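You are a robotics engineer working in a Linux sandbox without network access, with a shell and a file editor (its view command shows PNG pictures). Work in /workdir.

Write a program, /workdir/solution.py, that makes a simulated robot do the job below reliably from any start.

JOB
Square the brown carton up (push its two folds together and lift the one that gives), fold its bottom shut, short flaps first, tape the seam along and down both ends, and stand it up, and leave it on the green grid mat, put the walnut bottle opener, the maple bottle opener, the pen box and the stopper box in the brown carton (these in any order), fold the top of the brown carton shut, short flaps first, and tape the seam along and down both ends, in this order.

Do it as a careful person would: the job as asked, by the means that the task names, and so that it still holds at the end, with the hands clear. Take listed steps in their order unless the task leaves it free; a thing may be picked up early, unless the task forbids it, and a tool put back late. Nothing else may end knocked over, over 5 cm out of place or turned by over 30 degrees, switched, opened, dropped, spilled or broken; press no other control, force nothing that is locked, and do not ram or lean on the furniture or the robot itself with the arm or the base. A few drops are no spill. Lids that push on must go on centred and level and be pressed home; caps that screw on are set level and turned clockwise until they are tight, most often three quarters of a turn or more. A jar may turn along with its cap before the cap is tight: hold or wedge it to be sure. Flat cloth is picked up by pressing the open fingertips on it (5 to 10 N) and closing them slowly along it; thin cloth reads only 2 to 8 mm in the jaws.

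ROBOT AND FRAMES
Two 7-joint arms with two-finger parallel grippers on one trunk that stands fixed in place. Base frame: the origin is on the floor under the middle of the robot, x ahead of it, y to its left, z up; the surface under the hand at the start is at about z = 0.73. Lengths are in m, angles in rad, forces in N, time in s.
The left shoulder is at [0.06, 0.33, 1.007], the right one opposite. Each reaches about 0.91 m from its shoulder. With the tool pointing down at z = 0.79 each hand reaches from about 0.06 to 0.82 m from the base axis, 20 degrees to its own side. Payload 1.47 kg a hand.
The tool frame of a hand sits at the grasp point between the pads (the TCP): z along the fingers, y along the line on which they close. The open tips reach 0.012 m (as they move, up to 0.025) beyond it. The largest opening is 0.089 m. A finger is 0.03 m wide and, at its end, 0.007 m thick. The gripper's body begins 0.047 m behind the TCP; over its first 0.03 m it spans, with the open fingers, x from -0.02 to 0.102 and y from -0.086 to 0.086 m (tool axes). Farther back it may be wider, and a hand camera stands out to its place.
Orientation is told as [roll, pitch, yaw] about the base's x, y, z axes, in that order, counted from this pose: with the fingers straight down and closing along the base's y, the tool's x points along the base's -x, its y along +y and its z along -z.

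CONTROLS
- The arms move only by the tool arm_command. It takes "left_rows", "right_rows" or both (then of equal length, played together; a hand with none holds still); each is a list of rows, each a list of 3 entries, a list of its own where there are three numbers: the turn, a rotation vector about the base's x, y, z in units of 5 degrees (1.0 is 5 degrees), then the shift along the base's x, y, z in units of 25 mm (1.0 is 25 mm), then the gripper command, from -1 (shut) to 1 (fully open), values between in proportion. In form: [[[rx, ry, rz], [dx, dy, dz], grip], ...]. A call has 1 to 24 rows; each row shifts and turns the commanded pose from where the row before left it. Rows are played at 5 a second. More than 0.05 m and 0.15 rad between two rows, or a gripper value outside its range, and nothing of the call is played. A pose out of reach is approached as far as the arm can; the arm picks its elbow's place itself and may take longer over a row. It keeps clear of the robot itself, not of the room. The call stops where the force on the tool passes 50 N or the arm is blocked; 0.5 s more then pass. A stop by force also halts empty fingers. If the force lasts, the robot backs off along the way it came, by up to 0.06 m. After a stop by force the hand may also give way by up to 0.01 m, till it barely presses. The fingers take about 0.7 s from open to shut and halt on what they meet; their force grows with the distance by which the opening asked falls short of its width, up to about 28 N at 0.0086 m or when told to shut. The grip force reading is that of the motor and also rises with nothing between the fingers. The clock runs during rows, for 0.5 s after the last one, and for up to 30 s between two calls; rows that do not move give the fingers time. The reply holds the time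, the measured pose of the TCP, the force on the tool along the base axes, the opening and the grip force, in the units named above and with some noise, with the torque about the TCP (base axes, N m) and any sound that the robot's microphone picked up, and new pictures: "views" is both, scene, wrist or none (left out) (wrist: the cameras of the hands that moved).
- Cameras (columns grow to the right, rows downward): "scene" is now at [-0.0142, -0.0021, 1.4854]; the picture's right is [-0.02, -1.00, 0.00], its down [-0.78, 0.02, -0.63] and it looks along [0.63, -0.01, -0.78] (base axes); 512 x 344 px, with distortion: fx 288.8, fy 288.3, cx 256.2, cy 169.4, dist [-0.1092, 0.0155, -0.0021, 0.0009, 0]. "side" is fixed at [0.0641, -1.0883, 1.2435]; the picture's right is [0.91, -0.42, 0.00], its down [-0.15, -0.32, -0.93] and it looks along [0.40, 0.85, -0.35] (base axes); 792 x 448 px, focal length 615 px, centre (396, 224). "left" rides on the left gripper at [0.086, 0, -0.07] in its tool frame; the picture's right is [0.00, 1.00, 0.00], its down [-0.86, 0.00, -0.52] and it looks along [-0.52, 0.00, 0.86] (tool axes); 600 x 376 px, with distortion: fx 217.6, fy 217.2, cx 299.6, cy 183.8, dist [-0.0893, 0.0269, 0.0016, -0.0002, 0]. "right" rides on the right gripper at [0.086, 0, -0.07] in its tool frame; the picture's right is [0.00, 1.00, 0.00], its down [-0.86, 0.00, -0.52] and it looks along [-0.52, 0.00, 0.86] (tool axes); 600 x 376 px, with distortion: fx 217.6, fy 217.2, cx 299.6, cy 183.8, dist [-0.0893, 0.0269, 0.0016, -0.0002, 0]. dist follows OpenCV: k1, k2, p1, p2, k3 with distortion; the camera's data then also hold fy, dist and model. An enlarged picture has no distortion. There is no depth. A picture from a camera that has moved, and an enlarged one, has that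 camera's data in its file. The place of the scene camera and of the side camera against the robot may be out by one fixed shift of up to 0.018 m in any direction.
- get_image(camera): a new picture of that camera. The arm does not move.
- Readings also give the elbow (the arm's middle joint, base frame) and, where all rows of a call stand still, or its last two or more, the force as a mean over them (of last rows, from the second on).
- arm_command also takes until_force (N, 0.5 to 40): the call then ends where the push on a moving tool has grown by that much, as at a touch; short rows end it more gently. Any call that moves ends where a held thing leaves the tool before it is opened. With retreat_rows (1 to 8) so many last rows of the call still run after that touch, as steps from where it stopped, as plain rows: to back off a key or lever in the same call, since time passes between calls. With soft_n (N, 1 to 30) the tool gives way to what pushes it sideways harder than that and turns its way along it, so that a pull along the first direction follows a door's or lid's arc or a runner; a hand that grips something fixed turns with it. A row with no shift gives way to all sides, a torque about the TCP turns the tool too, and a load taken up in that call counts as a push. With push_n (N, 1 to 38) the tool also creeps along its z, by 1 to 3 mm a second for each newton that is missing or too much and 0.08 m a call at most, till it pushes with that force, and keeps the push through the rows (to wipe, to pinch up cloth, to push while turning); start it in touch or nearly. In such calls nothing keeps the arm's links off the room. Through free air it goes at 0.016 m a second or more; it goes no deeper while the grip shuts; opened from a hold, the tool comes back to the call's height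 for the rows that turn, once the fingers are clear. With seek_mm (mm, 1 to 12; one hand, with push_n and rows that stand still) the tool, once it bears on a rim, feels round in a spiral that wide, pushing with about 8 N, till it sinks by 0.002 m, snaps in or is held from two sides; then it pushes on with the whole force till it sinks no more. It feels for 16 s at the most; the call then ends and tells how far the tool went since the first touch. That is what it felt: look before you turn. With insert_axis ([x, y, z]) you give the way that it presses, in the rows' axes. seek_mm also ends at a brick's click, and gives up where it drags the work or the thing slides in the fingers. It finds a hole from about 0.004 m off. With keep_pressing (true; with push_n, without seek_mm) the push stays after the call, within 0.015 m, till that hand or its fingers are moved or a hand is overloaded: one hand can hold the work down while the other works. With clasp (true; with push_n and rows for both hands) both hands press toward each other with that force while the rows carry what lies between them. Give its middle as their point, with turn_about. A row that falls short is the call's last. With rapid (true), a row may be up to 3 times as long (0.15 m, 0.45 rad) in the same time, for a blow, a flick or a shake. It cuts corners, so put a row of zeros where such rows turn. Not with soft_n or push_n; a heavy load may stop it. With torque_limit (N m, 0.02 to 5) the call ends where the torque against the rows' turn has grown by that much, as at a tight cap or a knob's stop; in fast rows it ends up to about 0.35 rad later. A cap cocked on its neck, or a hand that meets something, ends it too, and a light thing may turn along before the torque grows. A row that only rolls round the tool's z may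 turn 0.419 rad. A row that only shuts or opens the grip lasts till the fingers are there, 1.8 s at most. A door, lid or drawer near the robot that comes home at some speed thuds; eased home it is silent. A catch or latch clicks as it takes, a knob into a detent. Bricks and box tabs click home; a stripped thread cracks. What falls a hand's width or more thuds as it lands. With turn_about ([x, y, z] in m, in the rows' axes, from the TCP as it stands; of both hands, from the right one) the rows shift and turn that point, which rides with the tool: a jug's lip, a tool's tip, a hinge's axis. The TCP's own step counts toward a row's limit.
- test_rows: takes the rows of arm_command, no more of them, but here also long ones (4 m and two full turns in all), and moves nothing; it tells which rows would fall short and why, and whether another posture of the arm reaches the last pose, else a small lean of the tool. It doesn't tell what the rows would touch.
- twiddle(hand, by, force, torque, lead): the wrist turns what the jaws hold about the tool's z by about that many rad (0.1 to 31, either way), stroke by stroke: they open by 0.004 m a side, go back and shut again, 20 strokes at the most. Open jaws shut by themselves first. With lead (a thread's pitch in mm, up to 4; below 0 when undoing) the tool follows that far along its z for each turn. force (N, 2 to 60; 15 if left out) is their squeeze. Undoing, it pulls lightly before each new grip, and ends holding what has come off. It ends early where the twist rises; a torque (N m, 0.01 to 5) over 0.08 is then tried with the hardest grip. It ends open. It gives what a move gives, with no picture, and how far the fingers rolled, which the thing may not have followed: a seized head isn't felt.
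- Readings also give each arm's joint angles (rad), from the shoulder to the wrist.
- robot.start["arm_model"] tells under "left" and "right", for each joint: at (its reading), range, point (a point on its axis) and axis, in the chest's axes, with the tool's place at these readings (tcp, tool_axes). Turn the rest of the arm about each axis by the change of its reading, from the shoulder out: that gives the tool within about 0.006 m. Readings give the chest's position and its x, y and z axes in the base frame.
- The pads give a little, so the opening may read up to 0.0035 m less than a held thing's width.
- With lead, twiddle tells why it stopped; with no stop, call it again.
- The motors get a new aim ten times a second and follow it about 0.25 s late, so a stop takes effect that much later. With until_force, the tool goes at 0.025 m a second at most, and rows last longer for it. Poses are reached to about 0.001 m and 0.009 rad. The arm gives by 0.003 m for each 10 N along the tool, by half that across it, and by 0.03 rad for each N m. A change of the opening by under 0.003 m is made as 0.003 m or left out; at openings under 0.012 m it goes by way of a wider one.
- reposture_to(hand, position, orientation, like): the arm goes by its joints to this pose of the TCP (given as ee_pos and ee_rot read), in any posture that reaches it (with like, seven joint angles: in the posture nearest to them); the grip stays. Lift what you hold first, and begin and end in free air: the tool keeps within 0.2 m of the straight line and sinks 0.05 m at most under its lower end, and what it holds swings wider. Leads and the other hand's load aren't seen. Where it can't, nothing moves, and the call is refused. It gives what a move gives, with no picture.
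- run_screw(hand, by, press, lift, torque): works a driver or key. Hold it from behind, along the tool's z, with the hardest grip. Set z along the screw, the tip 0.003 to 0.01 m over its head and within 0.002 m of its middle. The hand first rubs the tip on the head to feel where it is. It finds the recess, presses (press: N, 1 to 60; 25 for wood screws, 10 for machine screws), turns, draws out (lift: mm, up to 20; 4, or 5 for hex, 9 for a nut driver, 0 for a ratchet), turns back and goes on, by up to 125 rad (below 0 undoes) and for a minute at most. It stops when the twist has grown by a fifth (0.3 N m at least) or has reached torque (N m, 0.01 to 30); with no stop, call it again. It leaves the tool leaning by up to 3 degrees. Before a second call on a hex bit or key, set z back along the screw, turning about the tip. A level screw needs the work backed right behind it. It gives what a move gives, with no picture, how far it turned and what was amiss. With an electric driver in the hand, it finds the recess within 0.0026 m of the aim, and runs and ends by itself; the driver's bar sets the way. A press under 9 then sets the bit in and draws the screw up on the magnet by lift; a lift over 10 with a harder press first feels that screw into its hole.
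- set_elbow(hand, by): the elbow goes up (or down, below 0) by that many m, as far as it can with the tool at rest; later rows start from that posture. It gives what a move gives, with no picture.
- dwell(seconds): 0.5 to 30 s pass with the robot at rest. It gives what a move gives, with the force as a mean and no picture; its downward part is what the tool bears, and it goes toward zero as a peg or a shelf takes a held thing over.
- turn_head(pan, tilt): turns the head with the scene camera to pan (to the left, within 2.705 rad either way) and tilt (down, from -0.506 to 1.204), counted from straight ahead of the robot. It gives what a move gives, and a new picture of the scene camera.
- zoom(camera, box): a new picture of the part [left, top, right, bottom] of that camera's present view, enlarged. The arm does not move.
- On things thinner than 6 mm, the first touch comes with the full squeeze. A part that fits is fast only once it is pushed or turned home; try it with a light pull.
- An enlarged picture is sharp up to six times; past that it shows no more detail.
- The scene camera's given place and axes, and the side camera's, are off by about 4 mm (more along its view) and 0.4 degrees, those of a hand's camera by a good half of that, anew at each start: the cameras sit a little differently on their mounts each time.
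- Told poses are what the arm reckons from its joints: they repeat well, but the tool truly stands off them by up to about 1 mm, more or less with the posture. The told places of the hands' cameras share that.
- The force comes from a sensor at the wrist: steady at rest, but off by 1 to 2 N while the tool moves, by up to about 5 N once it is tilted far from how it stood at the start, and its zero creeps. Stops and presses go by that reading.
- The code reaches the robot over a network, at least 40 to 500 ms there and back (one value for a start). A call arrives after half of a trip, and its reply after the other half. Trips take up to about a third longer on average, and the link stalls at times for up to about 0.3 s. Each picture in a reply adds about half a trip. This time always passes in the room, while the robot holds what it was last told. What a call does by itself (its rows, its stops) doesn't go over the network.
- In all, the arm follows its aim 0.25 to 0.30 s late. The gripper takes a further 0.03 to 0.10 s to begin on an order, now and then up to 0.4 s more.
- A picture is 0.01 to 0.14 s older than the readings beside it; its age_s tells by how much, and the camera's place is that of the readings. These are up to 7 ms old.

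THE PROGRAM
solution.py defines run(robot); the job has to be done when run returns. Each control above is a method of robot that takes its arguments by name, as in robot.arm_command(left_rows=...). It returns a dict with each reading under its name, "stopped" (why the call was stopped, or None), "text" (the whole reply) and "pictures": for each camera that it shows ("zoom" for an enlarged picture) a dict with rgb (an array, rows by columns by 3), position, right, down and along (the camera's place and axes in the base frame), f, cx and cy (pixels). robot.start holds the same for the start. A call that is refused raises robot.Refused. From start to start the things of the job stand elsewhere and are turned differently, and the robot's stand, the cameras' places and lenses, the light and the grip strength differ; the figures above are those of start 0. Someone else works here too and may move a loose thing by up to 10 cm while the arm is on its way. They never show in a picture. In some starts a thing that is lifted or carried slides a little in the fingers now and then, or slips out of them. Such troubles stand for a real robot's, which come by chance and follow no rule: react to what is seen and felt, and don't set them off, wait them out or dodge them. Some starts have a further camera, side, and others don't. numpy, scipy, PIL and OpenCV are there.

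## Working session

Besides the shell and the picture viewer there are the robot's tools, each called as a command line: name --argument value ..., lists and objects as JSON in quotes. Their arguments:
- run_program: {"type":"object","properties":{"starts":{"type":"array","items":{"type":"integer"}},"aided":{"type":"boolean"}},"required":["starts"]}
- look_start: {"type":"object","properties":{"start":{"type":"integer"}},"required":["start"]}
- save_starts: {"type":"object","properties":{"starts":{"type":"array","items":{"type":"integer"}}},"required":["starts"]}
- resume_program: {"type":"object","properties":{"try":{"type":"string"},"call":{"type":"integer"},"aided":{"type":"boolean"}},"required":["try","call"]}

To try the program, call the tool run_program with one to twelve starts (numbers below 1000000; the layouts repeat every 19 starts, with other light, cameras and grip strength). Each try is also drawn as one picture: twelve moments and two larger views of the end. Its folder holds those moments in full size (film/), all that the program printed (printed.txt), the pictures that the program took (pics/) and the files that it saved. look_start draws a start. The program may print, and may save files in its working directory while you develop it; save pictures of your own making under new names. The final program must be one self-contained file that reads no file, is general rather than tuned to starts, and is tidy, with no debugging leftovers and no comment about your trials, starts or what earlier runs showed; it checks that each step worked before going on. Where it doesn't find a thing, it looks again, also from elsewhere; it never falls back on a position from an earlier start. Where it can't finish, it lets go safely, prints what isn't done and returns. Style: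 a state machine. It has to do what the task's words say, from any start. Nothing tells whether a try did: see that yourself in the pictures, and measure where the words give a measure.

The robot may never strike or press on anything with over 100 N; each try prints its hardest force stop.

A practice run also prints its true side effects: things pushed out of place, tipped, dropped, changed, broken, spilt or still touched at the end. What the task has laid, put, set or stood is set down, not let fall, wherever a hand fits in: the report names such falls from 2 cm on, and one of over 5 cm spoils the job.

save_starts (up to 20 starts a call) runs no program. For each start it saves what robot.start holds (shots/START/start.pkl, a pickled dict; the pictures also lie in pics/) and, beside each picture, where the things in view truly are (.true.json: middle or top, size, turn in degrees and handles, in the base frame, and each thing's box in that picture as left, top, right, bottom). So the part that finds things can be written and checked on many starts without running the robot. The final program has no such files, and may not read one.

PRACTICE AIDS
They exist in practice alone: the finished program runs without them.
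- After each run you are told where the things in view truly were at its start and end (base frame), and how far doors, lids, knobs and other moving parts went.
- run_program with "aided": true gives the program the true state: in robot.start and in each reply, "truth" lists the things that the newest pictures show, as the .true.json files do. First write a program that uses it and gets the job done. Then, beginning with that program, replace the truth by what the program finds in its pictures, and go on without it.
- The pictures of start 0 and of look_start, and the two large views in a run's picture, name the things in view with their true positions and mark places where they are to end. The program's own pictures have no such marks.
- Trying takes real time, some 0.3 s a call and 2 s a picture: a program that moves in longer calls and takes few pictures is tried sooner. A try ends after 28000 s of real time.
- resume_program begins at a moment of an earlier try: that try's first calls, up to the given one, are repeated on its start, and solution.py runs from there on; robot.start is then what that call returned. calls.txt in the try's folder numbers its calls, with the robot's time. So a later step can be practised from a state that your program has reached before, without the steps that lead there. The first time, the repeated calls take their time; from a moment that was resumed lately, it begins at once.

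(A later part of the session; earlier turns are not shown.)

```bash
cd /workdir && sed -n 1,320p src/d_job.py
```

```text
# ---------------------------------------------------------------- the job

# Where the job goes on after trouble in a state, and how often.
FALLBACK = {'survey': 'survey', 'make_room': 'review', 'square': 'review', 'upend': 'review', 'overfold': 'review',
            'short_flaps': 'review_flaps', 'long_flaps': 'review_flaps', 'shut': 'review_flaps',
            'take_gun': 'review_gun', 'pick': 'review_goods', 'fetch': 'review_goods', 'stow': 'review_goods'}
RETRIES = 3


class Job:
    """The state machine: each state is a method that returns the name of the next one."""

    def __init__(self, robot):
        self.robot = robot
        self.arms = Arms(robot)
        self.eyes = Eyes(robot, self.arms)
        self.mat = self.box = self.gun = self.gun_home = self.spot = None
        self.goods = {}
        self.upright = False
        self.waiting = list(GOODS)
        self.failures = Counter()

    def step(self, state):
        try:
            return getattr(self, state)()
        except Trouble as trouble:
            print(f'{state}: {trouble}')
            where = state, self.upright, len(self.waiting)
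            self.failures[where] += 1
            return FALLBACK.get(state, 'stop') if self.failures[where] <= RETRIES else 'stop'

    def back_off(self, *hands):
        """Opens the hands a little, draws them straight back and parks them."""
        arms = self.arms
        for hand in hands:
            arms.loads.pop(hand, None)
            arms.sync(hand)
        arms.move(**{hand: [Aim(width=min(arms.width(hand) + 0.02, WIDEST), rows=4)] for hand in hands})
        low = [hand for hand in hands if arms.point[hand][2] < 1.04]
        if low:
            back = {hand: arms.point[hand] - 0.04 * arms.axes[hand][:, 2] for hand in low}
            arms.move(step=0.02, **{hand: [Aim(back[hand]), Aim(vec(*back[hand][:2], max(1.04, back[hand][2])))] for hand in low})
        arms.park(*hands)

    def review(self):
        """Sees how far the carton has been opened and stood up."""
        self.back_off(*HANDS)
        self.box = self.eyes.any_carton(self.mat)
        if self.box.point[2] > TABLE:
            return 'overfold'
        return 'upend' if self.box.shear > 30 else 'make_room'

    def review_flaps(self):
        self.back_off(*HANDS)
        self.box, flaps = self.eyes.standing_carton(self.box, OPEN, (0, 50, 0, 50), HALF_SHUT, camera='any')
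        return 'shut' if min(flaps) > 22 else 'short_flaps'

    def review_gun(self):
        self.back_off('right')
        self.gun = self.eyes.gun(self.gun_home, (0.2, 0.2), 'any')
        return 'take_gun'

    def review_goods(self):
        self.back_off('left')
        self.find_goods()
        return 'pick'

    def see_carton(self, flaps):
        """Finds the standing carton anew, and checks that it is square and that its upper flaps are about as expected."""
        box, seen = self.eyes.standing_carton(self.box, flaps)
        self.box = Place(*box.point, box.yaw)
        if abs(box.shear - 90) > 8 or np.abs(seen - flaps).max() > 25:
            raise Trouble('the carton is not folded as it should be')
        return self.box

    def find_goods(self):
        self.goods = {name: self.eyes.good(name, Place(*self.mat.at(0.05, 0.4, 0), 0), (0.27, 0.3), 'any') for name in self.waiting}

    # -- looking round

    def survey(self):
        """Sees the mat with each hand's camera from both sides, which trues the cameras, and then finds the things."""
        arms, eyes = self.arms, self.eyes
        lane = {'left': 0.05, 'right': -0.3}
        arms.move(**{hand: [Aim(width=WIDEST)] for hand in HANDS})
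        views = []
        for hand in HANDS:
            arms.swing_to(hand, vec(0.45, lane[hand], 1.03), HAND_DOWN, arms.joints(hand))
            views.append(eyes.glance(hand))
        for hand in HANDS:
            arms.swing_to(hand, vec(0.62, lane[hand], 1.03), tool(-EZ, EX), POSTURE['park'][hand])
            views.append(eyes.glance(hand))
        arms.park(*HANDS)
        eyes.face_table()
        self.mat = eyes.calibrate(views)
        self.find_goods()
        self.gun = self.gun_home = eyes.gun(Place(*self.mat.at(0, -0.35, 0), 0), (0.2, 0.16), 'any')
        self.box = Place(*self.mat.at(0, 0.075, 0), 0)
        return 'make_room'

    def obstacles(self):
        shapes = [good_shape(name, place) for name, place in self.goods.items()] + [gun_shape(self.gun_home)]
        return np.vstack([footprint(shape) for shape in shapes])

    def goods_edge(self):
        """The y of the goods' rightmost corner."""
        return min(good_shape(name, place)[0][:, 1].min() for name, place in self.goods.items())

    def work_place(self, slack, z):
        """Where both hands reach the carton best, at most some way before the middle of the mat, and clear of the goods."""
        x, y, _ = self.mat.point
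        return Place(np.clip(0.55, x - slack, x + 0.04),
                     np.clip(-0.15, y - 0.04, min(y + 0.09, self.goods_edge() - 0.145)), z, WORK_YAW)

    # -- squaring

    def make_room(self):
        """Slides the flat carton till there is room for the fingers at both of its folds."""
        arms, mat, obstacles = self.arms, self.mat.point, self.obstacles()
        flat = self.box = self.eyes.flat_carton(self.box, 'any')
        centre = flat.at(0, (FOLD['left'] + FOLD['right']) / 2, 0)

        def moved(x, y, yaw):
            return Place(*(centre + vec(x, y, 0)), flat.yaw + yaw)

        def room(place):
            away = FLAT[1] / 2 + 0.023
            gaps = [clearance(Place(*place.at(0, side * away, 0), place.yaw), (0.1, 0.03), obstacles) for side in (1, -1)]
            return min(*gaps, arms.spare_reach('left', Aim(place.at(0, away, 0.17), HAND_DOWN)))

        def depth(place):
            return prism(place, rectangle(*FLAT), 0, 0)[:, 0].max()

        def merit(slide):
            place = moved(*slide)
            swept = min(clearance(moved(*(share * slide)), FLAT, obstacles) for share in (0.25, 0.5, 0.75, 1))
            if swept < least or depth(place) > deepest or place.point[0] < mat[0] - 0.09:
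                return -1
            return min(room(place), 0.016) - 0.04 * np.linalg.norm(slide[:2]) - 0.0001 * abs(slide[2]) - 0.00005 * abs(place.yaw)

        now = moved(0, 0, 0)
        if room(now) > 0.005:
            return 'square'
        least, deepest = min(0.005, clearance(now, FLAT, obstacles)), max(depth(now), mat[0] + 0.14)
        goal = moved(*max(vec(*product(np.arange(-0.1, 0.045, 0.01), np.arange(-0.08, 0.085, 0.01), range(-16, 17, 4))), key=merit))
        if room(goal) < room(now) + 0.003:
            if room(now) > 0:
                return 'square'
            raise Trouble('there is no room at the folds of the flat carton')
        top = (2 * BOARD + tip_reach(0.08)) * EZ
        arms.go('right', Aim(centre + 0.2 * EZ, tool(-EZ, flat.ex), 0.08), Aim(centre + top + 0.03 * EZ))
        arms.go('right', Aim(centre + top + 0.004 * EZ), step=0.015, rest=3)
        arms.press('right', -EZ, 8, arms.force('right'), 2500, 0.015)
        arms.go('right', Aim(arms.point['right'] + goal.point - centre, tool(-EZ, goal.ex)), step=0.005, swing=0.03)
        arms.shift('right', 0.15 * EZ)
        arms.park('right')
        return 'make_room'

    def square(self):
        arms, mat, flat = self.arms, self.mat.point, self.box
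        for hand in HANDS:
            out = SIDE[hand] * flat.ey
            arms.swing_to(hand, flat.at(0, FOLD[hand], 0.17) + 0.02 * out, tool(-EZ, out), POSTURE['fold'][hand])
        fold = {hand: flat.at(0, FOLD[hand], 0) for hand in HANDS}
        out = {hand: SIDE[hand] * flat.ey for hand in HANDS}
        if apart(flat, self.eyes.flat_carton(flat, 'left')) > 0.012:
            raise Trouble('the flat carton has been moved')
        arms.move(**{hand: [Aim(fold[hand] + 0.021 * out[hand] + 0.08 * EZ, width=0.05)] for hand in HANDS})
        arms.approach(**{hand: [Aim(fold[hand] + 0.021 * out[hand] + 0.025 * EZ)] for hand in HANDS})
        arms.shift('left', -0.003 * out['left'])
        if not arms.shift('right', -0.026 * out['right'], step=0.001, touch=4):
            raise Trouble('the folds were not where they were seen')
        arms.shift('right', -0.005 * out['right'], rest=2)

        contact = vec(-0.015, 0, 0.018)
        axes = dict(arms.axes)
        offset = {hand: arms.point[hand] + axes[hand] @ contact - fold[hand] for hand in HANDS}
        corner = flat.at(0, -0.11, 0)
        left_end = min(self.goods_edge() - 0.065, max(0.0, mat[1] + 0.11))
        stage = vec(np.clip(0.57 + 0.4 * left_end, mat[0] - 0.08, mat[0] + 0.09), left_end - 0.22, TABLE)

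        def hold(opened, raised, lean, carried):
            """Both hands at the folds, with the carton opened and its front wall raised about their corner."""
            yaw = turn(EZ, -flat.yaw * carried)
            along, pivot = yaw @ flat.ey, corner + (stage - corner) * carried
            left = pivot + yaw @ offset['left'] + 0.22 * (cos(raised) * along + sin(raised) * EZ)
            right = pivot + yaw @ offset['right'] + 0.15 * (sin(opened - raised) * EZ - cos(opened - raised) * along)
            left_axes, right_axes = turn(np.cross(EZ, along), lean) @ yaw @ axes['left'], yaw @ axes['right']
            return Aim(left - left_axes @ contact, left_axes), Aim(right - right_axes @ contact, right_axes)

        keys = vec([0, 0, 0, 0], [30, 30, 4, 0], [38, 38, 6, 0.1], [60, 40, 10, 0.6], [90, 45, 10, 1],
                   [115, 52, 10, 1], [105, 42, 14, 1], [98, 25, 22, 1], [95, 8, 24, 1])
        for begin, end in zip(keys, keys[1:]):
            count = int(np.abs((end - begin) * [1, 1, 1, 40]).max() / 2.5) + 1
            left, right = zip(*(hold(*key) for key in np.linspace(begin, end, count + 1)[1:]))
            arms.move(left=left, right=right)
        arms.shift('right', -0.06 * EY, step=0.004)
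        arms.shift('left', 0.025 * EY, step=0.003)
        arms.move(left=[Aim(arms.point['left'] + vec(0, 0.03, 0.12)), Aim(arms.point['left'] + vec(-0.05, 0.12, 0.25))],
                  right=[Aim(arms.point['right'] + vec(0, -0.03, 0.08)), Aim(arms.point['right'] + vec(0, -0.1, 0.15))])
        arms.park('right')
        self.box = Place(stage[0], stage[1] + 0.11, TABLE, 0, 60)
        return 'upend'

    def upend(self):
        """Takes the lying carton by its upper bottom flap and stands it on its top flaps."""
        arms = self.arms
        box = self.eyes.lying_carton(self.box)
        hinge = box.at(-HALF_HIGH, 0.04 - HALF_WIDE * cos(box.shear), 0.15 * sin(box.shear) + 0.005)

        def pitched(degrees):
            return box.axes @ turn(EY, degrees) @ turn(EZ, -45) @ tool(EX, -EY)

        flap = hinge + box.axes @ vec(-0.064, 0, 0.003)
        raised = hinge + box.axes @ turn(EY, 25) @ vec(-0.064, 0, 0)
        ahead = pitched(25)[:, 2]
        arms.swing_to('left', vec(0.52, flap[1] + 0.03, 1.02), pitched(25), POSTURE['upend'])
        arms.go('left', Aim(flap - 0.07 * ahead + 0.07 * EZ, width=0.08), Aim(flap - 0.06 * ahead), Aim(flap), step=0.02)
        arms.go('left', *(Aim(flap + (raised - flap) * k, width=0.08 * (1 - k), rows=2) for k in (0.25, 0.5, 0.75, 1)),
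                rest=4)
        x = 0.06 + max(self.mat.point[0] - 0.085, min(box.point[0], 0.55)) - box.point[0]
        y = 0.07 - HALF_WIDE * cos(box.shear)
        arms.go('left', Aim(raised + 0.02 * box.ex + 0.07 * EZ, pitched(45)), Aim(box.at(x - 0.02, y, 0.27), pitched(80)),
                Aim(box.at(x + 0.005, y, 0.27), pitched(100)), step=0.01, swing=0.05)
        arms.go('left', Aim(box.at(x + 0.005, y, 0.249)), Aim(box.at(x, y, 0.239), pitched(90)), step=0.005, swing=0.05)
        arms.go('left', Aim(width=0.04, rows=4), Aim(box.at(x, y + 0.05, 0.30)), Aim(box.at(x - 0.05, y + 0.25, 0.33)), step=0.025)
        centre = box.at(x - HALF_WIDE * sin(box.shear), y - 0.04, ON_FLAPS - TABLE)
        self.box = Place(*centre, box.yaw, box.shear)
        return 'overfold'

    def overfold(self):
        """Bends the upright creases past square, so that they stay so, and sets the carton at the work place."""
        arms = self.arms
        box, _ = self.eyes.standing_carton(self.box, OPEN)

        def hold(place, lift):
            axes = turn(EZ, place.shear - 90) @ leaning(place.ex, -place.ex, 15)
            return {hand: Aim(place.at(0, SIDE[hand] * HALF_LONG, 0.101 + lift), axes) for hand in HANDS}

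        for hand, aim in hold(box, 0.085).items():
            arms.swing_to(hand, aim.point, aim.axes, POSTURE['pinch'][hand])
        arms.move(step=0.02, **{hand: [Aim(width=0.05, rows=2), aim, Aim(width=0, rows=5)] for hand, aim in hold(box, 0).items()})
        work = self.work_place(0.06, box.point[2])
        near = box.point - 0.02 * EX
        keys = [hold(box, 0.01)] + [hold(Place(*near, box.yaw, shear), 0.01) for shear in (140, 90)]
        keys += [hold(Place(*(near + (work.point - near) * k), box.yaw + (work.yaw - box.yaw) * k), 0.01)
                 for k in np.linspace(0.2, 1, 5)]
        arms.move(step=0.015, swing=0.06, **{hand: [key[hand] for key in keys] for hand in HANDS})
        arms.move(step=0.005, **{hand: [aim, Aim(width=0.04, rows=4)] for hand, aim in hold(work, 0).items()})
        arms.move(step=0.02, **{hand: [aim] for hand, aim in hold(work, 0.06).items()})
        self.box = work
        return 'short_flaps'

    # -- flaps

    def short_flaps(self):
        """Folds both short flaps against each other; the right hand's open fingers end holding both down."""
        arms = self.arms
        box = self.see_carton(OPEN)

        def on_flap(side, x, angle, radius, gap):
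            """A point over the outer face of a short flap."""
            gap += BOARD / 2
            return box.at(x, side * (HALF_LONG - radius * sin(angle) + gap * cos(angle)),
                          HALF_HIGH - 0.004 + radius * cos(angle) + gap * sin(angle))

        def left(angle, radius=0.0, gap=0.0):
            lean = np.interp(angle, [40, 90], [20, 38])
            axes = leaning(box.ey, box.ey, lean)
            tip = on_flap(1, 0.018, angle, radius + 0.041, gap + FINGER_HALF * abs(cos(angle + lean)))
            return Aim(tip - tip_reach(0) * axes[:, 2], axes, 0)

        def right(angle, radius=0.0, gap=0.0):
            tip = on_flap(-1, 0.018, angle, radius + np.interp(angle, [0, 55, 90], [0.047, 0.056, 0.067]), gap)
            return Aim(tip + WIDEST / 2 * box.ey + tip_reach(WIDEST) * EZ, tool(-EZ, box.ex), WIDEST)

        arms.wind('left', Aim(box.at(0.018, HALF_LONG + 0.06, 0.19), left(0).axes, 0))
        arms.wind('right', right(0, 0.1, 0.015))
        arms.move(left=[left(0, 0.06, 0.02)], right=[right(0, 0.065, 0.015)])
        arms.move(left=[left(0, 0, 0.015)], right=[right(0, 0, 0.015)], step=0.02)
        both = np.linspace(0, 55, 12)
        arms.move(left=[left(a) for a in both], right=[right(a) for a in both])
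        arms.go('left', *(left(a) for a in np.linspace(60, 96, 8)))
        arms.go('right', *(right(a) for a in np.linspace(60, 93, 8)), rest=2)
        arms.go('left', Aim(arms.point['left'] + 0.02 * EZ + 0.01 * box.ey), Aim(box.at(0.0, HALF_LONG + 0.06, 0.15)), step=0.02)
        return 'long_flaps'

    def crease(self, hand, angle, back=0.0, lift=0.0, width=None):
        """A hand at the end of a long flap: the left hand takes the near one, the right hand the far one."""
        side, box = SIDE[hand], self.box
        roll = turn(box.ey, side * angle)
        axes = roll @ leaning(side * box.ey, side * box.ey, 57)
        point = box.at(-side * HALF_WIDE, side * 0.106, HALF_HIGH) + roll @ (0.064 * EZ)
        return Aim(point - back * axes[:, 2] + lift * EZ, axes, width)

    def long_flaps(self):
        """Creases each long flap with a pinch, then shuts both with the left hand's fingers astride the seam."""
        arms, box = self.arms, self.box
        for hand in HANDS:
            if hand == 'right':
                arms.go(hand, Aim(arms.point[hand] + 0.11 * EZ), self.crease(hand, 18, 0.0, 0.06, 0.07), step=0.03)
            arms.go(hand, self.crease(hand, 18, 0.015, 0.05, 0.07), self.crease(hand, 18), Aim(width=0, rows=5), step=0.02)
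            arms.go(hand, *(self.crease(hand, angle) for angle in np.linspace(22, 68, 11)))
        arms.move(**{hand: [self.crease(hand, angle) for angle in np.linspace(63, 42, 5)] for hand in HANDS})
        arms.move(step=0.02, **{hand: [Aim(width=0.03, rows=3), self.crease(hand, 42, 0.08)] for hand in HANDS})
        arms.move(**{hand: [Aim(box.at(0, SIDE[hand] * 0.24, 0.2), leaning(box.ex, SIDE[hand] * box.ey, 20))] for hand in HANDS})
        return 'shut'

    def shut(self):
        arms = self.arms
        box = self.see_carton(HALF_SHUT)
        axes = leaning(-box.ey, box.ey, 40)

        def astride(angle, lift=0.0):
            width = min(WIDEST, 2 * (HALF_WIDE - 0.057 * sin(angle) + BOARD / 2 * cos(angle)))
            tips = box.at(0, 0.075, HALF_HIGH + 0.057 * cos(angle) + BOARD / 2 * sin(angle) + lift)
            return Aim(tips - axes @ vec(-0.015, 0, tip_reach(width)), axes, width)
```

```bash
cd /workdir && sed -n 320,606p src/d_job.py
```

```text
        arms.go('left', Aim(box.at(0, 0.2, 0.2), axes, WIDEST), astride(36, 0.04), rest=2)
        free = arms.force('left')
        arms.go('left', astride(36), *(astride(angle) for angle in np.linspace(40, 90, 13)), astride(90, -0.007), step=0.015, rest=2)
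        arms.press('left', -EZ, 16, free, 1800, 0.015)
        return 'take_gun'

    # -- tape

    def gun_grasp(self, gun, lift=0.0, width=None):
        return Aim(gun.at(*GUN_GRASP) + lift * EZ, gun.axes @ GUN_HOLD, width)

    def roller(self, along, over, tilt):
        """The right hand's pose that puts the roller at a place in the seam's plane, with the handle leaning ahead."""
        box = self.box
        gun = turn(-box.ex, tilt) @ np.column_stack([-EZ, -box.ey, -box.ex])
        point = box.at(0, along, HALF_HIGH + BOARD / 2 + over)
        return Aim(point + gun @ (GUN_GRASP - GUN_ROLLER), gun @ GUN_HOLD)

    def gun_ready(self):
        """The pose between the gun's place and the carton, with the wrist already bent back."""
        return Aim(*self.arms.chain['right'].forward(np.array(POSTURE['tape']))[:2])

    def take_gun(self):
        arms = self.arms
        above = self.gun_grasp(self.gun, 0.16)
        arms.go('right', Aim(vec(above.point[0] - 0.05, min(above.point[1], self.box.point[1] - 0.28), 1.05)))
        arms.swing_to('right', above.point, above.axes, POSTURE['gun'])
        gun = self.eyes.gun(self.gun, camera='right')
        arms.go('right', self.gun_grasp(gun, 0.12, 0.05), self.gun_grasp(gun, 0.06), step=0.02)
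        arms.approach(right=[self.gun_grasp(gun)])
        arms.grasp('right', GUN, 0.018, 0.028)
        arms.go('right', self.gun_grasp(gun, 0.1), step=0.02)
        ready = self.gun_ready()
        arms.go('right', Aim(vec(0.6, -0.55, 1.0)))
        arms.swing_to('right', ready.point, ready.axes, POSTURE['tape'])
        return 'first_end'

    def first_end(self):
        arms, box = self.arms, self.box
        wall = -(HALF_LONG + BOARD / 2 + ROLLER_RADIUS)
        arms.go('right', self.roller(wall - 0.08, 0, -40), self.roller(wall - 0.03, -0.03, -40), step=0.03)
        self.eyes.peek('gun', ['right'], gun_shape(Place(*arms.point['right'], 0)))  # DEV
        arms.go('right', self.roller(wall - 0.008, -0.038, -40), step=0.01, rest=3)
        free = arms.force('right')
        pressed = wall - 0.008 + arms.press('right', box.ey, 4.6, free, 900, 0.03)
        edge = pressed - 0.006
        arms.go('right', self.roller(edge + 0.004, -0.002, -25), self.roller(edge + 0.0025, 0.008, -20),
                self.roller(edge + 0.0055, 0.016, -10), self.roller(edge + 0.03, 0.016, 10), step=0.005, swing=0.1, rest=3)
        self.free = arms.force('right')
        self.ride = 0.016 - arms.press('right', -EZ, 5.5, self.free, 3000, 0.014)
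        self.edge = edge
        arms.go('right', self.roller(-0.04, self.ride, 10), step=0.005)
        return 'seam'

    def seam(self):
        arms, box = self.arms, self.box
        arms.shift('left', 0.025 * EZ, step=0.005)
        arms.go('left', Aim(box.at(0, 0.25, 0.17)), Aim(vec(0.55, 0.33, 1.2), leaning(-box.ey, box.ey, 10), 0.045))
        far = self.edge + 2 * (HALF_LONG + BOARD / 2 + ROLLER_RADIUS)
        path = [self.roller(along, self.ride - 0.002 * sin(tilt) ** 2, tilt)
                for along, tilt in zip(np.linspace(-0.04, far - 0.022, 16), np.linspace(10, 65, 16))]
        arms.go('right', *path[1:], step=0.009, rest=2)
        self.far = far
        return 'last_end'

    def last_end(self):
        arms, box, far = self.arms, self.box, self.far
        back = unit(box.ey - box.ex)
        axes = leaning(-back, back, 17)
        tips = box.at(0, 0, HALF_HIGH + BOARD / 2) - axes @ vec(-FINGER_HALF, 0, tip_reach(0.045))
        arms.go('left', Aim(box.at(0, 0.2, 0.31), axes), Aim(box.at(0, 0.07, 0.21)), Aim(tips + 0.05 * EZ), Aim(tips + 0.004 * EZ), rest=3)
        arms.press('left', -EZ, 13, arms.force('left'), 1500, 0.028)
        return 'down_end'

    def down_end(self):
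        arms, box, far = self.arms, self.box, self.far
        arms.go('right', self.roller(far - 0.012, self.ride - 0.002, 66), self.roller(far - 0.004, 0.004, 67),
                self.roller(far - 0.001, -0.003, 68), self.roller(far - 0.001, -0.01, 70), step=0.003, rest=3)
        wall = far - 0.001 - arms.press('right', -box.ey, 5.2, self.free, 900, 0.016)
        arms.go('right', self.roller(wall, -0.044, 70), step=0.005, rest=2)
        for tilt in (50, 41, 37, 32):
            arms.go('right', self.roller(wall + max(0.0, 0.0273 * sin(66 - tilt) - 0.012), -0.044, tilt), swing=0.06, rest=2)
            if tilt < 45 and arms.heard('snap'):
                break
        else:
            raise Trouble('the tape was not cut')
        arms.go('right', self.roller(wall + 0.03, -0.04, tilt), self.roller(wall + 0.035, 0.03, 60), step=0.015)
        return 'put_gun'

    def put_gun(self):
        arms, box = self.arms, self.box
        arms.shift('left', 0.03 * EZ, step=0.01)
        arms.go('left', Aim(box.at(0, 0.07, 0.21)), Aim(box.at(0, 0.2, 0.31)), Aim(vec(0.5, 0.33, 1.2)))
        arms.go('right', self.roller(0.05, 0.07, 40), self.roller(-0.1, 0.07, 0), self.roller(-0.24, 0.04, -30), self.gun_ready())
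        above = self.gun_grasp(self.gun_home, 0.22)
        arms.swing_to('right', above.point, above.axes, POSTURE['gun'])
        arms.go('right', self.gun_grasp(self.gun_home, 0.02), step=0.03, rest=2)
        arms.go('right', self.gun_grasp(self.gun_home, -0.006), step=0.003, touch=3)
        arms.release('right', 0.05)
        arms.go('right', self.gun_grasp(self.gun_home, 0.2), step=0.03)
        self.gun = self.gun_home
        return 'check_tape'

    def check_tape(self):
        arms, box = self.arms, self.box
        for hand in HANDS:
            out = SIDE[hand] * box.ey
            arms.swing_to(hand, box.at(0, SIDE[hand] * 0.21, 0.19), leaning(out, out, 25), POSTURE['fold'][hand])
        arms.move(**{hand: [Aim(box.at(0, SIDE[hand] * 0.18, 0.1), width=WIDEST)] for hand in HANDS})
        self.eyes.peek('tape', HANDS)  # DEV
        arms.move(**{hand: [Aim(box.at(0, SIDE[hand] * 0.25, 0.19))] for hand in HANDS})
        return 'finish' if self.upright else 'turn_over'

    # -- standing the carton up

    def clasp(self, place, roll, gap):
        """Both hands' fingertips at the end walls of the carton, which is rolled about its length."""
        aims, rolled = {}, turn(place.ey, roll)
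        for hand, level in zip(HANDS, (110, 40)):
            pitch = np.interp(roll, [0, level, 180], [22, 0, -54])
            out = SIDE[hand] * place.ey
            axes = rolled @ tool(-cos(pitch) * out - sin(pitch) * EZ, EZ)
            away = HALF_LONG + BOARD / 2 + FINGER_HALF * abs(sin(pitch)) + gap
            over = -0.01 + np.sign(pitch) * FINGER_HALF * (1 - cos(pitch))
            aims[hand] = Aim(place.point + away * out + over * rolled[:, 2] - tip_reach(0.06) * axes[:, 2], axes, 0.06)
        return aims

    def turn_keys(self, box, work, gap):
        air, down = vec(work.point[0] - 0.03, work.point[1], 0.92), work.point + 0.001 * EZ
        keys = [(box.point + 0.025 * EZ, box.yaw, 0)] + [(air, work.yaw, roll) for roll in range(10, 181, 10)]
        keys += [(down + 0.03 * EZ, work.yaw, 180), (down, work.yaw, 180)]
        return [self.clasp(Place(*point, yaw), roll, gap) for point, yaw, roll in keys]

    def turn_over(self):
        arms = self.arms
        box = self.see_carton(SHUT)
        for hand, aim in self.clasp(box, 0, 0.06).items():
            arms.swing_to(hand, aim.point + 0.1 * EZ, aim.axes, POSTURE['clasp'][hand])
        near = self.clasp(box, 0, 0.05), self.clasp(box, 0, 0.008)
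        arms.move(step=0.025, rest=2, **{hand: [key[hand] for key in near] for hand in HANDS})
        free = {hand: arms.force(hand) for hand in HANDS}
        for gap in np.arange(-0.002, -0.016, -0.002):
            arms.move(step=0.004, rest=2, **{hand: [aim] for hand, aim in self.clasp(box, 0, gap).items()})
            if min(SIDE[hand] * box.ey @ (arms.force(hand) - free[hand]) for hand in HANDS) > 7:
                break
        else:
            raise Trouble('the carton was not between the hands')
        self.box = self.work_place(0.042, TABLE + HALF_HIGH + 0.002)
        keys = self.turn_keys(box, self.box, gap)
        arms.move(step=0.015, swing=0.1, **{hand: [key[hand] for key in keys[:-1]] for hand in HANDS})
        arms.move(step=0.005, **{hand: [keys[-1][hand]] for hand in HANDS})
        arms.move(step=0.003, **{hand: [aim] for hand, aim in self.clasp(self.box, 180, 0.01).items()})
        arms.move(**{hand: [Aim(aim.point + 0.02 * EZ), Aim(aim.point + 0.22 * EZ)]
                     for hand, aim in self.clasp(self.box, 180, 0.04).items()})
        self.upright = True
        arms.park(*HANDS)
        return 'pick'

    # -- filling

    def grip_on(self, name, place, way, pitch, roll):
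        """The left hand's pose round a good, with its camera toward one of the good's ends."""
        good = GOODS[name]
        _, wide, high = good.size
        ahead = way * place.ex
        axes = turn(ahead, roll) @ leaning(ahead, -ahead, pitch)
        lowest = max(0.003, high - 0.02 - 0.03 * sin(pitch) - wide * abs(sin(roll)))
        level = lowest + FINGER_HALF * sin(pitch) + (wide / 2 + 0.007) * abs(sin(roll))
        tips = vec(*place.point[:2], TABLE + level) + good.offset * ahead
        return Aim(tips - tip_reach(wide) * axes[:, 2], axes, wide + 0.022)

    def room_at_carton(self, aim):
        """The gap between the standing carton and a hand in a pose."""
        half = aim.width / 2 + 0.0415
        corners = vec(*([x, y, -0.06] for x in (-0.02, 0.02) for y in (-half, half)),
                      [0.102, 0.025, -0.07], [0.102, -0.025, -0.07], [-0.0625, 0, -0.115], [0, 0.052, -0.12], [0, -0.052, -0.12])
        seen = np.abs(self.box.local(aim.point + corners @ aim.axes.T)[:, :2]) - (HALF_WIDE, HALF_LONG)
        return seen.max(axis=1).min() - 0.005

    def best_grip(self, name, place, pitches, rolls):
        """The way, pitch and roll of the plainest grip that the arm reaches, or None."""
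        back = unit((self.arms.chain['left'].points[1] - place.point) * (1, 1, 0))

        def merit(choice):
            aim = self.grip_on(name, place, *choice)
            if self.arms.spare_reach('left', aim) < 0.005 or choice[0] * place.ex @ back > cos(35):
                return -np.inf
            return (1000 * min(self.room_at_carton(aim), 0.012) + 100 * min(self.arms.spare_reach('left', aim), 0.04)
                    - 0.5 * abs(choice[2]) - 0.1 * choice[1] - choice[0] * place.ex @ back)

        choice = max(product((1, -1), pitches, rolls), key=merit)
        return None if merit(choice) == -np.inf else choice

    def pick(self):
        arms, name = self.arms, self.waiting[0]
        place = self.goods[name]
        choice = self.best_grip(name, place, [GOODS[name].pitch], (0, 7, -7))
        direct = choice is not None and (place is self.spot or self.room_at_carton(self.grip_on(name, place, *choice)) > 0)
        if not direct:
            choice = self.best_grip(name, place, (15, 25, 35, 45), (0, 7, -7, 14, -14))
        if choice is None:
            raise Trouble(f'the {name} is out of reach')
        grip = self.grip_on(name, place, *choice)
        arms.swing_to('left', self.over(grip), grip.axes, POSTURE['fill'])
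        arms.go('left', Aim(grip.point - 0.12 * grip.axes[:, 2], width=grip.width))
        seen = self.eyes.good(name, place, camera='left')
        if apart(seen, place) > 0.02:
            raise Trouble(f'the {name} has been moved')
        place = self.goods[name] = Place(*seen.point, place.yaw + (seen.yaw - place.yaw + 90) % 180 - 90)
        grip = self.grip_on(name, place, *choice)
        arms.go('left', Aim(grip.point - 0.06 * grip.axes[:, 2], grip.axes), step=0.02)
        arms.approach(left=[grip])
        arms.grasp('left', name, GOODS[name].size[2] - 0.004, GOODS[name].size[1] + 0.004)
        self.held = grip.axes.T @ (vec(*place.point[:2], TABLE) - grip.point)
        self.spot = self.spot or place
        self.choice = choice
        arms.go('left', Aim(grip.point + 0.03 * EZ - 0.01 * grip.axes[:, 2]), Aim(self.over(grip)), step=0.025)
        return 'stow' if direct else 'fetch'

    def over(self, grip):
        """A point in free air over a grip."""
        back = unit((self.arms.chain['left'].points[1] - grip.point) * (1, 1, 0))
        return grip.point - 0.1 * grip.axes[:, 2] + 0.11 * EZ + 0.04 * back

    def hub(self):
        """A point in free air beside the carton."""
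        return vec(self.box.point[0] - 0.03, self.box.point[1] + 0.33, 0.98)

    def set_down(self, point):
        arms = self.arms
        arms.go('left', Aim(point + 0.008 * EZ), step=0.015, rest=2)
        arms.go('left', Aim(point - 0.008 * EZ), step=0.002, touch=2.5)
        arms.release('left', arms.width('left') + 0.009)

    def fetch(self):
        """Lays a good that was out of easy reach where the first one lay."""
        arms, name = self.arms, self.waiting[0]
        way, pitch, _ = self.choice
        place = Place(*self.spot.point, self.spot.yaw + (0 if way * self.spot.ex @ vec(0.9, -0.4, 0) > 0 else 180))
        grip = self.grip_on(name, place, way, pitch, 0)
        arms.swing_to('left', self.over(grip), grip.axes, POSTURE['fill'])
        arms.go('left', Aim(grip.point + 0.08 * EZ))
        self.set_down(grip.point)
        arms.go('left', Aim(grip.point - 0.06 * grip.axes[:, 2]), Aim(self.over(grip)), step=0.025)
        self.goods[name] = self.spot = place
        return 'pick'

    def stow(self):
        arms, name = self.arms, self.waiting[0]
        good = GOODS[name]
        arms.swing_to('left', self.hub(), leaning(-self.box.ey, self.box.ey, 30), POSTURE['fill'])
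        box = self.see_carton(OPEN)
        self.eyes.peek('held', ['left'])  # DEV

        def axes(pitch, roll):
            return turn(box.ey, roll) @ leaning(-box.ey, box.ey, pitch)

        under = sum(other.size[2] for key, other in GOODS.items()
                    if key not in self.waiting and other.berth[1] * good.berth[1] > 0)
        level = -HALF_HIGH + 1.5 * BOARD + under + good.size[1] / 2 * abs(sin(good.roll))
        berth = axes(good.pitch, good.roll)
        down = box.at(*good.berth, level) - berth @ self.held
        along = min(0.02, box.local(down)[1])
        way_in = [Aim(box.at(0, along, 0.205), axes(30, 0)), Aim(box.at(0, along, 0.105), axes(max(17, good.pitch), 0)),
                  Aim(down + 0.03 * EZ, berth)]
        arms.go('left', way_in[0])
        arms.go('left', *way_in[1:], step=0.015, swing=0.06)
        self.set_down(down)
        arms.go('left', Aim(arms.point['left'] - 0.012 * berth[:, 2]), *way_in[::-1], step=0.015, swing=0.06)
        self.eyes.peek('inside', ['left'])  # DEV
        arms.go('left', Aim(self.hub()))
        self.waiting.pop(0)
        if self.waiting:
            return 'pick'
        arms.park('left')
        return 'short_flaps'

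    def finish(self):
        self.arms.park(*HANDS)
        return 'stop'


def run(robot):
    job, state = Job(robot), 'survey'
    while state != 'stop':
        state = job.step(state)
```

```bash
cd /workdir && cat dev.py tools/build.py tools/lg tools/dry.py tools/pp.py tools/vv.py; ls tools
```

```text
"""development harness: logging, truth, state save/restore"""
import sys,os,pickle,json,time,traceback; sys.path.insert(0,'/workdir')
import numpy as np, main as M, lib
from main import *
np.set_printoptions(precision=4,suppress=True,linewidth=220)
CAMS=pickle.load(open('/workdir/shots/0/start.pkl','rb'))
LO,HI=np.array(CAMS['arm_model']['left']['range']).T
SHOWQ=False
class Spy:
    """wraps the robot: counts calls, keeps the truth, logs"""
    def __init__(s,robot,n0=0):
        s._r=robot; s.start=robot.start; s.Refused=robot.Refused; s.n=n0; s.truth={}; s.seen=set(); s.last=robot.start; s.note(robot.start); s.showq=SHOWQ; s.at={}; s.job=None; s.goods=False; s.prev=None; s.log=open('log.txt','w')
    def note(s,r):
        if r.get('truth'): s.seen={t['name'] for t in r['truth']}
        for t in r.get('truth') or []: s.truth[t['name']]=t
        if 'left_ee_pos' in r: s.last=r
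    def moved(s):
        """loose things that changed place, and the place of held things in the hand"""
        o=''; job=s.job
        for n in(*GOODS,'red tape gun','green grid mat'):
            if n not in s.seen: continue
            t=s.truth[n]; p=np.array(t.get('centre',t.get('top'))); hand=None
            for h,(name,_) in (job.arms.loads.items() if job else()):
                if name in n: hand=h
            if hand:
                R=Rotation.from_euler('xyz',s.last[hand+'_ee_rot']).as_matrix()@HAND_DOWN; p=R.T@(p-s.last[hand+'_ee_pos'])
            k=(hand,p,t['yaw']); old=s.at.get(n)
            if old is None or old[0]!=hand or np.linalg.norm(old[1]-p)>(0.003 if hand else 0.005) or (not hand and abs((old[2]-k[2]+90)%180-90)>4):
                s.at[n]=k
                if old: o+=f" [{n.split()[-2] if 'gun' in n else n[:3]} {'in' if hand else 'at'} {np.round(p*1000).astype(int).tolist()}{'' if hand else ' y%.0f t%s'%(t['yaw'],t.get('tilt'))}]"
        return o
    def ang(s):
        T=s.truth
        if 'brown carton' not in T: return ''
        a=' '.join(''.join(w[0] for w in n.split()[2:])[:2]+'%d'%t['now']+('' if n in s.seen else '?') for n,t in sorted(T.items()) if 'now' in t and t['now'] and not n.endswith(('back wall','right wall')) and abs(t['now'])>2.5)
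        if s.goods and T['brown carton']['centre'][2]<0.79 and 'pen box' in T:
            c=T['brown carton']; B=Place(*c['centre'],c['yaw']+90)
            for n in GOODS:
                d=B.axes.T@(np.array(T[n]['centre'])-B.at(-0.077,0,-0.05))
                if abs(d[0])<0.08 and abs(d[1])<0.12 and n in s.seen: a+=f" {n[:3]}{np.round(d*1000).astype(int).tolist()}/{(T[n]['yaw']-B.yaw+45)%90-45:.0f}/{T[n].get('tilt')}"
        c=T['brown carton']; a+=' c%s y%s t%s'%(c['centre'],c['yaw'],c['tilt']); k=a.replace('?',''); same=k==getattr(s,'prev',None); s.prev=k; return '' if same else a
    def __getattr__(s,name):
        f=getattr(s._r,name)
        def call(**k):
            s.n+=1
            try: r=f(**k)
            except s.Refused as e:
                print(s.n,name,'REFUSED',e,file=s.log,flush=True); raise
            s.note(r)
            if name in('arm_command','reposture_to','set_elbow'):
                fr=sys._getframe(1)
                while fr.f_back and not isinstance(fr.f_locals.get('self'),M.Job) and fr.f_code.co_filename.endswith('main.py'): fr=fr.f_back
                o=f"{s.n} {fr.f_code.co_name}:{fr.f_lineno} t{r['clock']:.0f}"
                for h in HANDS:
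                    if not(h+'_rows' in k or k.get('hand')==h):
                        if np.linalg.norm(r[h+'_ft_force'])>3: o+=f" {h[0]}{np.linalg.norm(r[h+'_ft_force']):.0f}N"
                    else:
                        q=np.array(r[h+'_joint angles']); m=np.minimum(q-LO,HI-q)
                        o+=f" {h[0].upper()}{np.round(r[h+'_ee_pos'],3).tolist()} F{np.round(r[h+'_ft_force'],1).tolist()} w{r[h+'_gripper_width']*1000:.0f}".replace(', ',' ')
                        if m.min()<0.25: o+=f' !J{m.argmin()+1}={q[m.argmin()]:.2f}'
                        if (name=='reposture_to' and k.get('hand')==h) or (s.showq and h+'_rows' in k): o+=(' q'+str(np.round(q,1).tolist())+' e'+str(np.round(r[h+'_elbow'],2).tolist())).replace(', ',' ')
                ex=[l[:260] if 'reach' in l else l[:90] for l in r['text'].split('\n') if l and not l.startswith(('clock','left_','right_','chest','head','left joints','right joints'))]
                print(o,s.ang()+s.moved(),*ex,file=s.log,flush=True)
            return r
        return call
def tplace(t,flip=False):
    yaw=t['yaw']+(90 if t['size'][1]>t['size'][0] else 0)
    return Place(*t['centre'],yaw)
def true_place(T,name):
    try:
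        if name in GOODS: return tplace(T[name])
        if name==GUN: return Place(*T['red tape gun']['centre'],T['red tape gun']['yaw'])
        t=T['brown carton']; sh=T['brown carton left wall']['now']
        if name!='standing carton': return Place(*t['centre'][:2],TABLE,t['yaw']+90,sh)
        l,r=(np.array(T[f'brown carton {h} wall']['centre']) for h in HANDS)
        if (l-r)[1]<0: l,r=r,l
        d=l-r; return Place(*(l+r)/2,np.degrees(np.arctan2(d[1],d[0]))-90,sh)
    except KeyError: return None
RealEyes=M.Eyes
class TruthEyes(RealEyes):
    """the real eyes, with every look saved and compared with the truth"""
    def view(s,camera,picture):
        v=RealEyes.view(s,camera,picture); v.rec=dict(camera=camera,picture=picture,balls=s.arms.balls(camera),white=v.white,fault=s.faults[camera]); s.recs=getattr(s,'recs',[])+[v.rec]; return v
    def peek(s,name,hands,shape=None):
        s.recs=[]
        for h in hands: s.glance(h)
        if shape is not None: s.zoom(np.vstack(shape)*(1,1,0)+(0,0,s.arms.point['right'][2]-0.05),0.08)
        pickle.dump(dict(name=name,views=s.recs,truth=s.robot.truth,box=s.robot.job.box,pose={h:s.arms.pose(h) for h in HANDS},reading={k:v for k,v in s.arms.reading.items() if k!='pictures'}),open(f'p{s.robot.n:03d}_{name}.pkl','wb')); s.recs=[]
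    def calibrate(s,views):
        m=RealEyes.calibrate(s,views); t=s.robot.truth.get('green grid mat'); pickle.dump(dict(views=s.recs,truth=s.robot.truth),open('v_cal.pkl','wb')); s.recs=[]
        print('   cal',np.round((m.point-t['top'])[:2]*1000,1) if t else m.point,round(m.yaw,2),{c[0]:np.round(f*1000,1).tolist() for c,f in s.faults.items()},file=s.robot.log); return m
    def seek(s,name,views,guess,*a,**k):
        r=None; s.recs=[]
        try: r=RealEyes.seek(s,name,views,guess,*a,**k); return r
        finally:
            t=true_place(s.robot.truth,name); pickle.dump(dict(name=name,views=s.recs,guess=guess,true=t,truth=s.robot.truth,got=r),open(f'v{s.robot.n:03d}_{name.split()[0]}.pkl','wb'))
            o='none' if r is None else f"q{r.score:.2f} {np.round(r.form).astype(int).tolist()} "+(f"at {np.round(r.place.point[:2],3)} {r.place.yaw:.0f}" if t is None else f"err {np.round((r.place.point-t.point)[:2]*1000,1)} {(r.place.yaw-t.yaw+90)%180-90:.1f} sh{t.shear:.0f}")
            print('   see',name,s.recs[-1]['camera'] if s.recs else '',len(s.recs),o,file=s.robot.log,flush=True); s.recs=[]
def snap(job,name,pt=None,rad=0.2,cam='side'):
    pt=job.box.point+0.04*EZ if pt is None else pt
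    c=CAMS['pictures'][cam]; u=lib.proj(c,pt); d=(pt-c['position'])@c['along']; k=c['f']*rad/d; H,W=c['rgb'].shape[:2]
    try: lib.save(job.robot.zoom(camera=cam,box=[int(b) for b in(max(0,u[0]-k*W/H),max(0,u[1]-k),min(W,u[0]+k*W/H),min(H,u[1]+k))])['pictures']['zoom'],name)
    except job.robot.Refused: pass
SKIP=('robot','arms','eyes')
def drive(robot,resume=None,state='survey',until='stop',truth=True,snaps=True,after=None,force=None,patch=None):
    mem=pickle.load(open(resume,'rb')) if resume else None
    spy=Spy(robot,mem['n'] if mem else 0)
    M.Eyes=TruthEyes
    if mem: spy.start=dict(mem['start'],**{k:v for k,v in robot.start.items() if k!='pictures'}); spy.start.update({k:v for k,v in mem['reading'].items() if k not in robot.start})
    job=spy.job=M.Job(spy)
    if mem:
        job.__dict__.update(mem['job']); job.arms.point,job.arms.axes,job.arms.opening,job.arms.loads=mem['arms']; state=mem['state']; spy.truth={**mem['truth'],**spy.truth}
        job.eyes.__dict__.update(mem.get('eyes',{})); state=force or state; job.__dict__.update(patch or {})
    t0=time.time(); M.print=lambda *a:(print('!!',*a),print('!!',*a,file=spy.log))
    try:
        while True:
            pickle.dump(dict(n=spy.n,state=state,job={k:v for k,v in job.__dict__.items() if k not in SKIP},arms=(job.arms.point,job.arms.axes,job.arms.opening,job.arms.loads),truth=spy.truth,
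                eyes={k:v for k,v in job.eyes.__dict__.items() if k not in('robot','r','arms','recs')},
                reading={k:v for k,v in job.arms.reading.items() if k!='pictures'},start={k:v for k,v in spy.start.items() if k!='pictures'}),open(f'm{spy.n:03d}_{state}.pkl','wb'))
            if state in(until,'stop'): break
            print(f'{spy.n}:{state}',end=' '); print('==',state,file=spy.log)
            old=state; nf=job.failures.total(); state=job.step(state)
            if (snaps or job.failures.total()>nf) and job.box is not None: snap(job,f's{spy.n:03d}_{old}')
        if after: after(job)
    except Trouble as e:
        print('TROUBLE',e); print('TROUBLE',e,file=spy.log); snap(job,'s999',job.mat.point+0.15*EZ,0.3)
    except Exception: traceback.print_exc(file=sys.stdout)
    spy.log.close(); print('real',round(time.time()-t0))
    return job
import glob
open('/workdir/main.py','w').write(''.join(open(f).read() for f in sorted(glob.glob('/workdir/src/*.py'))))
#!/bin/bash
# print log of the last (or given) run, optionally from a pattern on
d=${D:-$(ls -d /workdir/runs/* | tail -1)}
if [ -n "$1" ]; then sed -n "/== $1/,\$p" $d/log.txt | cut -c1-${W:-220}; else cut -c1-${W:-220} $d/log.txt; fi
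"""kinematic dry run with min-norm tracking: spare reach and joint limits per state"""
import sys,json,os; sys.path.insert(0,'/workdir/tools')
from layouts import things
from plan import *
from dev import tplace
import dev
class Fake:
    class Refused(Exception): pass
    def __init__(s,S,T):
        s.start=S; s.r={k:v for k,v in S.items() if k!='pictures'}; s.r.update(stopped=None,text='heard: rip snap',truth=list(T.values())); s.pose={h:(np.array(S[h+'_ee_pos']),HAND_DOWN) for h in HANDS}; s.q={h:np.array(S[h+'_joint angles']) for h in HANDS}; s.bad={}; s.state=''; s.n=0
    def where(s):
        fr=sys._getframe(1)
        while not isinstance(fr.f_locals.get('self'),M.Job): fr=fr.f_back
        return fr
    def note(s,k,v):
        fr=s.where(); J=fr.f_locals['self']; k=f"{s.state}{(J.waiting+['end'])[0][:3] if s.state in('stow','pick','fetch') else '^'*J.upright}:{fr.f_lineno} {k}"; s.bad[k]=min(s.bad.get(k,9),v)
    def put(s,h,p,R,seed=None):
        s.pose[h]=p,R; sp=REACH-np.linalg.norm(p-WRIST*R[:,2]-CH[h].points[1])
        if sp<0.008: s.note(h[0]+'reach',sp)
        q=track(h,[Aim(p,R)],s.q[h],0.03)[-1] if seed is None else CH[h].solve(p,R,np.array(seed),ease=False)
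        if q is None:
            if sp>0.008: s.note(h[0]+'STALL',0)
        else:
            s.q[h]=q; m=np.minimum(q-CH[h].low,CH[h].high-q)
            if m.min()<0.02: s.note(h[0]+f'J{m.argmin()+1}',m.min())
        s.r[h+'_ee_pos']=p; s.r[h+'_ee_rot']=Rotation.from_matrix(R@HAND_DOWN).as_euler('xyz'); s.r[h+'_joint angles']=s.q[h]
    def arm_command(s,**k):
        fr=s.where(); J=fr.f_locals['self']
        for h in HANDS:
            p,R=s.pose[h]; rows=k.get(h+'_rows',[])
            for i,(t,d,g) in enumerate(rows):
                assert np.linalg.norm(d)<=2.0001 and np.linalg.norm(t)*5*DEG<=0.1501,(fr.f_lineno,t,d)
                p=p+np.array(d)*0.025; R=turn(t,5)@R
                if i%2==1 or i==len(rows)-1: s.put(h,p,R)
                s.r[h+'_gripper_width']=max((g+1)/2*WIDEST,{'left':0.04 if s.state in('pick','stow','fetch') else 0.003,'right':0.022 if s.state in('take_gun','first_end','seam','last_end','down_end','put_gun') else 0.003}[h])
            out=unit((s.pose[h][0]-s.pose[HANDS[h=='left']][0])); s.r[h+'_ft_force']=out*(s.n if s.state=='turn_over' else 0)
        s.n+=3*(s.state=='turn_over'); guard=False; f=sys._getframe(1)
        while f: guard|=f.f_code.co_name=='approach'; f=f.f_back
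        s.r['stopped']='touch' if 'until_force' in k and not guard else None
        return dict(s.r)
    def reposture_to(s,hand,position,orientation,like):
        s.swings=getattr(s,'swings',0)+1; q0=s.q[hand]; s.put(hand,np.array(position),Rotation.from_euler('xyz',orientation).as_matrix()@HAND_DOWN,like); s.r['stopped']=None
        p=np.array([CH[hand].forward(q0+(s.q[hand]-q0)*k)[0] for k in np.linspace(0,1,11)]); a,b=p[0],p[-1]
        t=np.clip((p-a)@(b-a)/((b-a)@(b-a)+1e-9),0,1); d=np.linalg.norm(p-a-t[:,None]*(b-a),axis=1).max(); sink=min(a[2],b[2])-p[:,2].min()
        J=s.where().f_locals['self']; b=J.box
        if b is not None:
            lie=b.point[2]<0.74; top=(0.745 if s.state in('make_room','square') else 0.87) if lie else b.point[2]+(0.05 if s.state in('take_gun','put_gun','turn_over','finish','check_tape') and not(s.state=='turn_over' and J.upright) else 0.124)
            half=vec(0.125,0.2) if lie else vec(0.08,0.16 if b.shear<80 else 0.115); worst=9
            for k in np.linspace(0,1,15):
                t,R=CH[hand].forward(q0+(s.q[hand]-q0)*k)[:2]
                parts=[(0,0.04,0.015,0.012),(0,-0.04,0.015,0.012),(0,0.06,-0.055,0.025),(0,-0.06,-0.055,0.025),(0,0,-0.1,0.06),(0.085,0,-0.08,0.035),(0,0,-0.2,0.06)]
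                if hand in J.arms.loads: parts+=[(-0.196,0.034,0,0.03),(-0.09,0,0,0.06),(0.1,0,0,0.015)] if hand=='right' else[(0.075,0,0.02,0.02),(-0.075,0,0.02,0.02)]
                for x in parts:
                    w=t+R@x[:3]; o=np.r_[np.abs(b.local(w)[:2])-half,w[2]-top]; worst=min(worst,np.linalg.norm(np.maximum(o,0))-x[3],w[2]-x[3]-0.77)
            if worst<0.025: s.note(hand[0]+'CLOSE',worst)
        if d>0.2: s.note(hand[0]+'swing',0.2-d)
        if sink>0.05: s.note(hand[0]+'sink',0.05-sink)
        return dict(s.r)
GUNS=json.load(open('/workdir/tools/guns.json'))
def dry(n):
    T=things(n); r=Fake(pickle.load(open(f'/workdir/shots/{n}/start.pkl','rb')),T); m=T['green grid mat']['top']; t=T['brown carton']
    class E:
        def __init__(s,*a): s.first=True
        def __getattr__(s,k): return lambda *a,**kw:None
        def calibrate(s,v): return Place(*m,0)
        def good(s,name,guess,span=None,*a,**k): return tplace(T[name]) if span and span[0]>0.2 else guess
        def gun(s,*a,**k): return Place(*GUNS[str(n)])
        def flat_carton(s,guess,*a):
            if s.first: s.first=False; return Place(*t['centre'][:2],TABLE,t['yaw']+90)
            return guess
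        def lying_carton(s,guess): return guess
        def standing_carton(s,guess,*a,**k): return guess,np.array(a[0])
        def in_hand(s,hand,name,hold): return hold
        def tape_run(s,*a,**k): return 0.04
    os.chdir('/workdir/tmp'); spy=dev.Spy(r)
    M.Eyes=E; M.Arms.press=lambda s,*a:0.008; j=spy.job=M.Job(spy); st='survey'; seq=[]
    try:
        while st!='stop':
            r.state=st; old=st; st=getattr(j,st)()
            if old==st=='make_room': st='square'; seq.append('drag')
            if st=='fetch': seq.append('fetch '+j.waiting[0][:3])
    except Trouble as e: seq.append(f'TROUBLE {r.state} {e}')
    print(n,np.round(j.box.point[:2],3),r.swings,seq,'; '.join(f'{k} {v:.3f}' for k,v in r.bad.items() if ' lJ' not in k and ' rJ' not in k or '-v' in sys.argv),flush=True)
if __name__=='__main__':
    for n in (list(map(int,[a for a in sys.argv[1:] if a!='-v'])) or range(19)): dry(n)
"""montage of the raw views in some pkl files: pp.py width cols files"""
import sys,pickle; sys.path.insert(0,'/workdir')
import dev,numpy as np,cv2
W,C=int(sys.argv[1]),int(sys.argv[2]); ims=[]
for f in sys.argv[3:]:
    f,_,k=f.partition(':'); V=pickle.load(open(f,'rb'))['views']
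    for v in (V if not k else [V[int(k)]]):
        im=v['picture']['rgb']; s=min(W/im.shape[1],W*0.66/im.shape[0]); im=cv2.resize(im,None,fx=s,fy=s,interpolation=cv2.INTER_AREA if s<1 else cv2.INTER_CUBIC)
        t=np.zeros((int(W*0.66)+1,W+1,3),np.uint8); t[:im.shape[0],:im.shape[1]]=im; cv2.putText(t,f.split('/')[-2][4:]+' '+f.split('/')[-1][:-4]+' '+v['camera'][0],(4,14),0,0.45,(255,255,0),1); ims.append(t)
ims+=[ims[0]*0]*(-len(ims)%C)
cv2.imwrite('/workdir/tmp/m.png',np.vstack([np.hstack(ims[i:i+C]) for i in range(0,len(ims),C)])[...,::-1])
"""replay saved looks: vv.py [-d] files"""
import sys,glob,time; sys.path.insert(0,'/workdir/tools')
from v0 import *
def mk(rec):
    v=View(rec['camera'],rec['picture'],rec['balls'],rec['white']); v.correct(rec['fault']); return v
def shape_of(name,p,more=(0,0,0,0)):
    if name in GOODS: return good_shape(name,p),name
    if name==GUN: return gun_shape(p),GUN
    return {'flat':lambda:lying_shape(Place(*p.point,p.yaw,2)),'opened':lambda:lying_shape(p),'standing':lambda:standing_shape(p,more)}[name.split()[0]](),'carton'
def flaps_of(T,up):
    k='top' if up else 'bottom'; return [T.get(f'brown carton {w} {k} flap',{}).get('now',0) for w in (('back','left','front','right') if up else ('front','left','back','right'))]
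if __name__=='__main__':
    ims=[]
    for f in sys.argv[2:]:
        d=pickle.load(open(f,'rb')); v=mk(d['views'][-1]); p=d['true'] or d['guess']
        ims.append(crop(v,*shape_of(d['name'],p,flaps_of(d['truth'],p.point[2]<0.8)),size=int(sys.argv[1]),pad=20))
    cv2.imwrite('/workdir/tmp/m.png',np.hstack(ims))
__pycache__
build.py
clear.py
cols.py
dry.py
guns.json
k_cross.py
k_cross2.py
k_cross3.py
k_fam.py
k_fam2.py
k_fam3.py
k_tape.py
kin.py
layouts.py
lg
mont.py
plan.py
pp.py
py
rect.py
rv.py
v0.py
vv.py
warm.py
```

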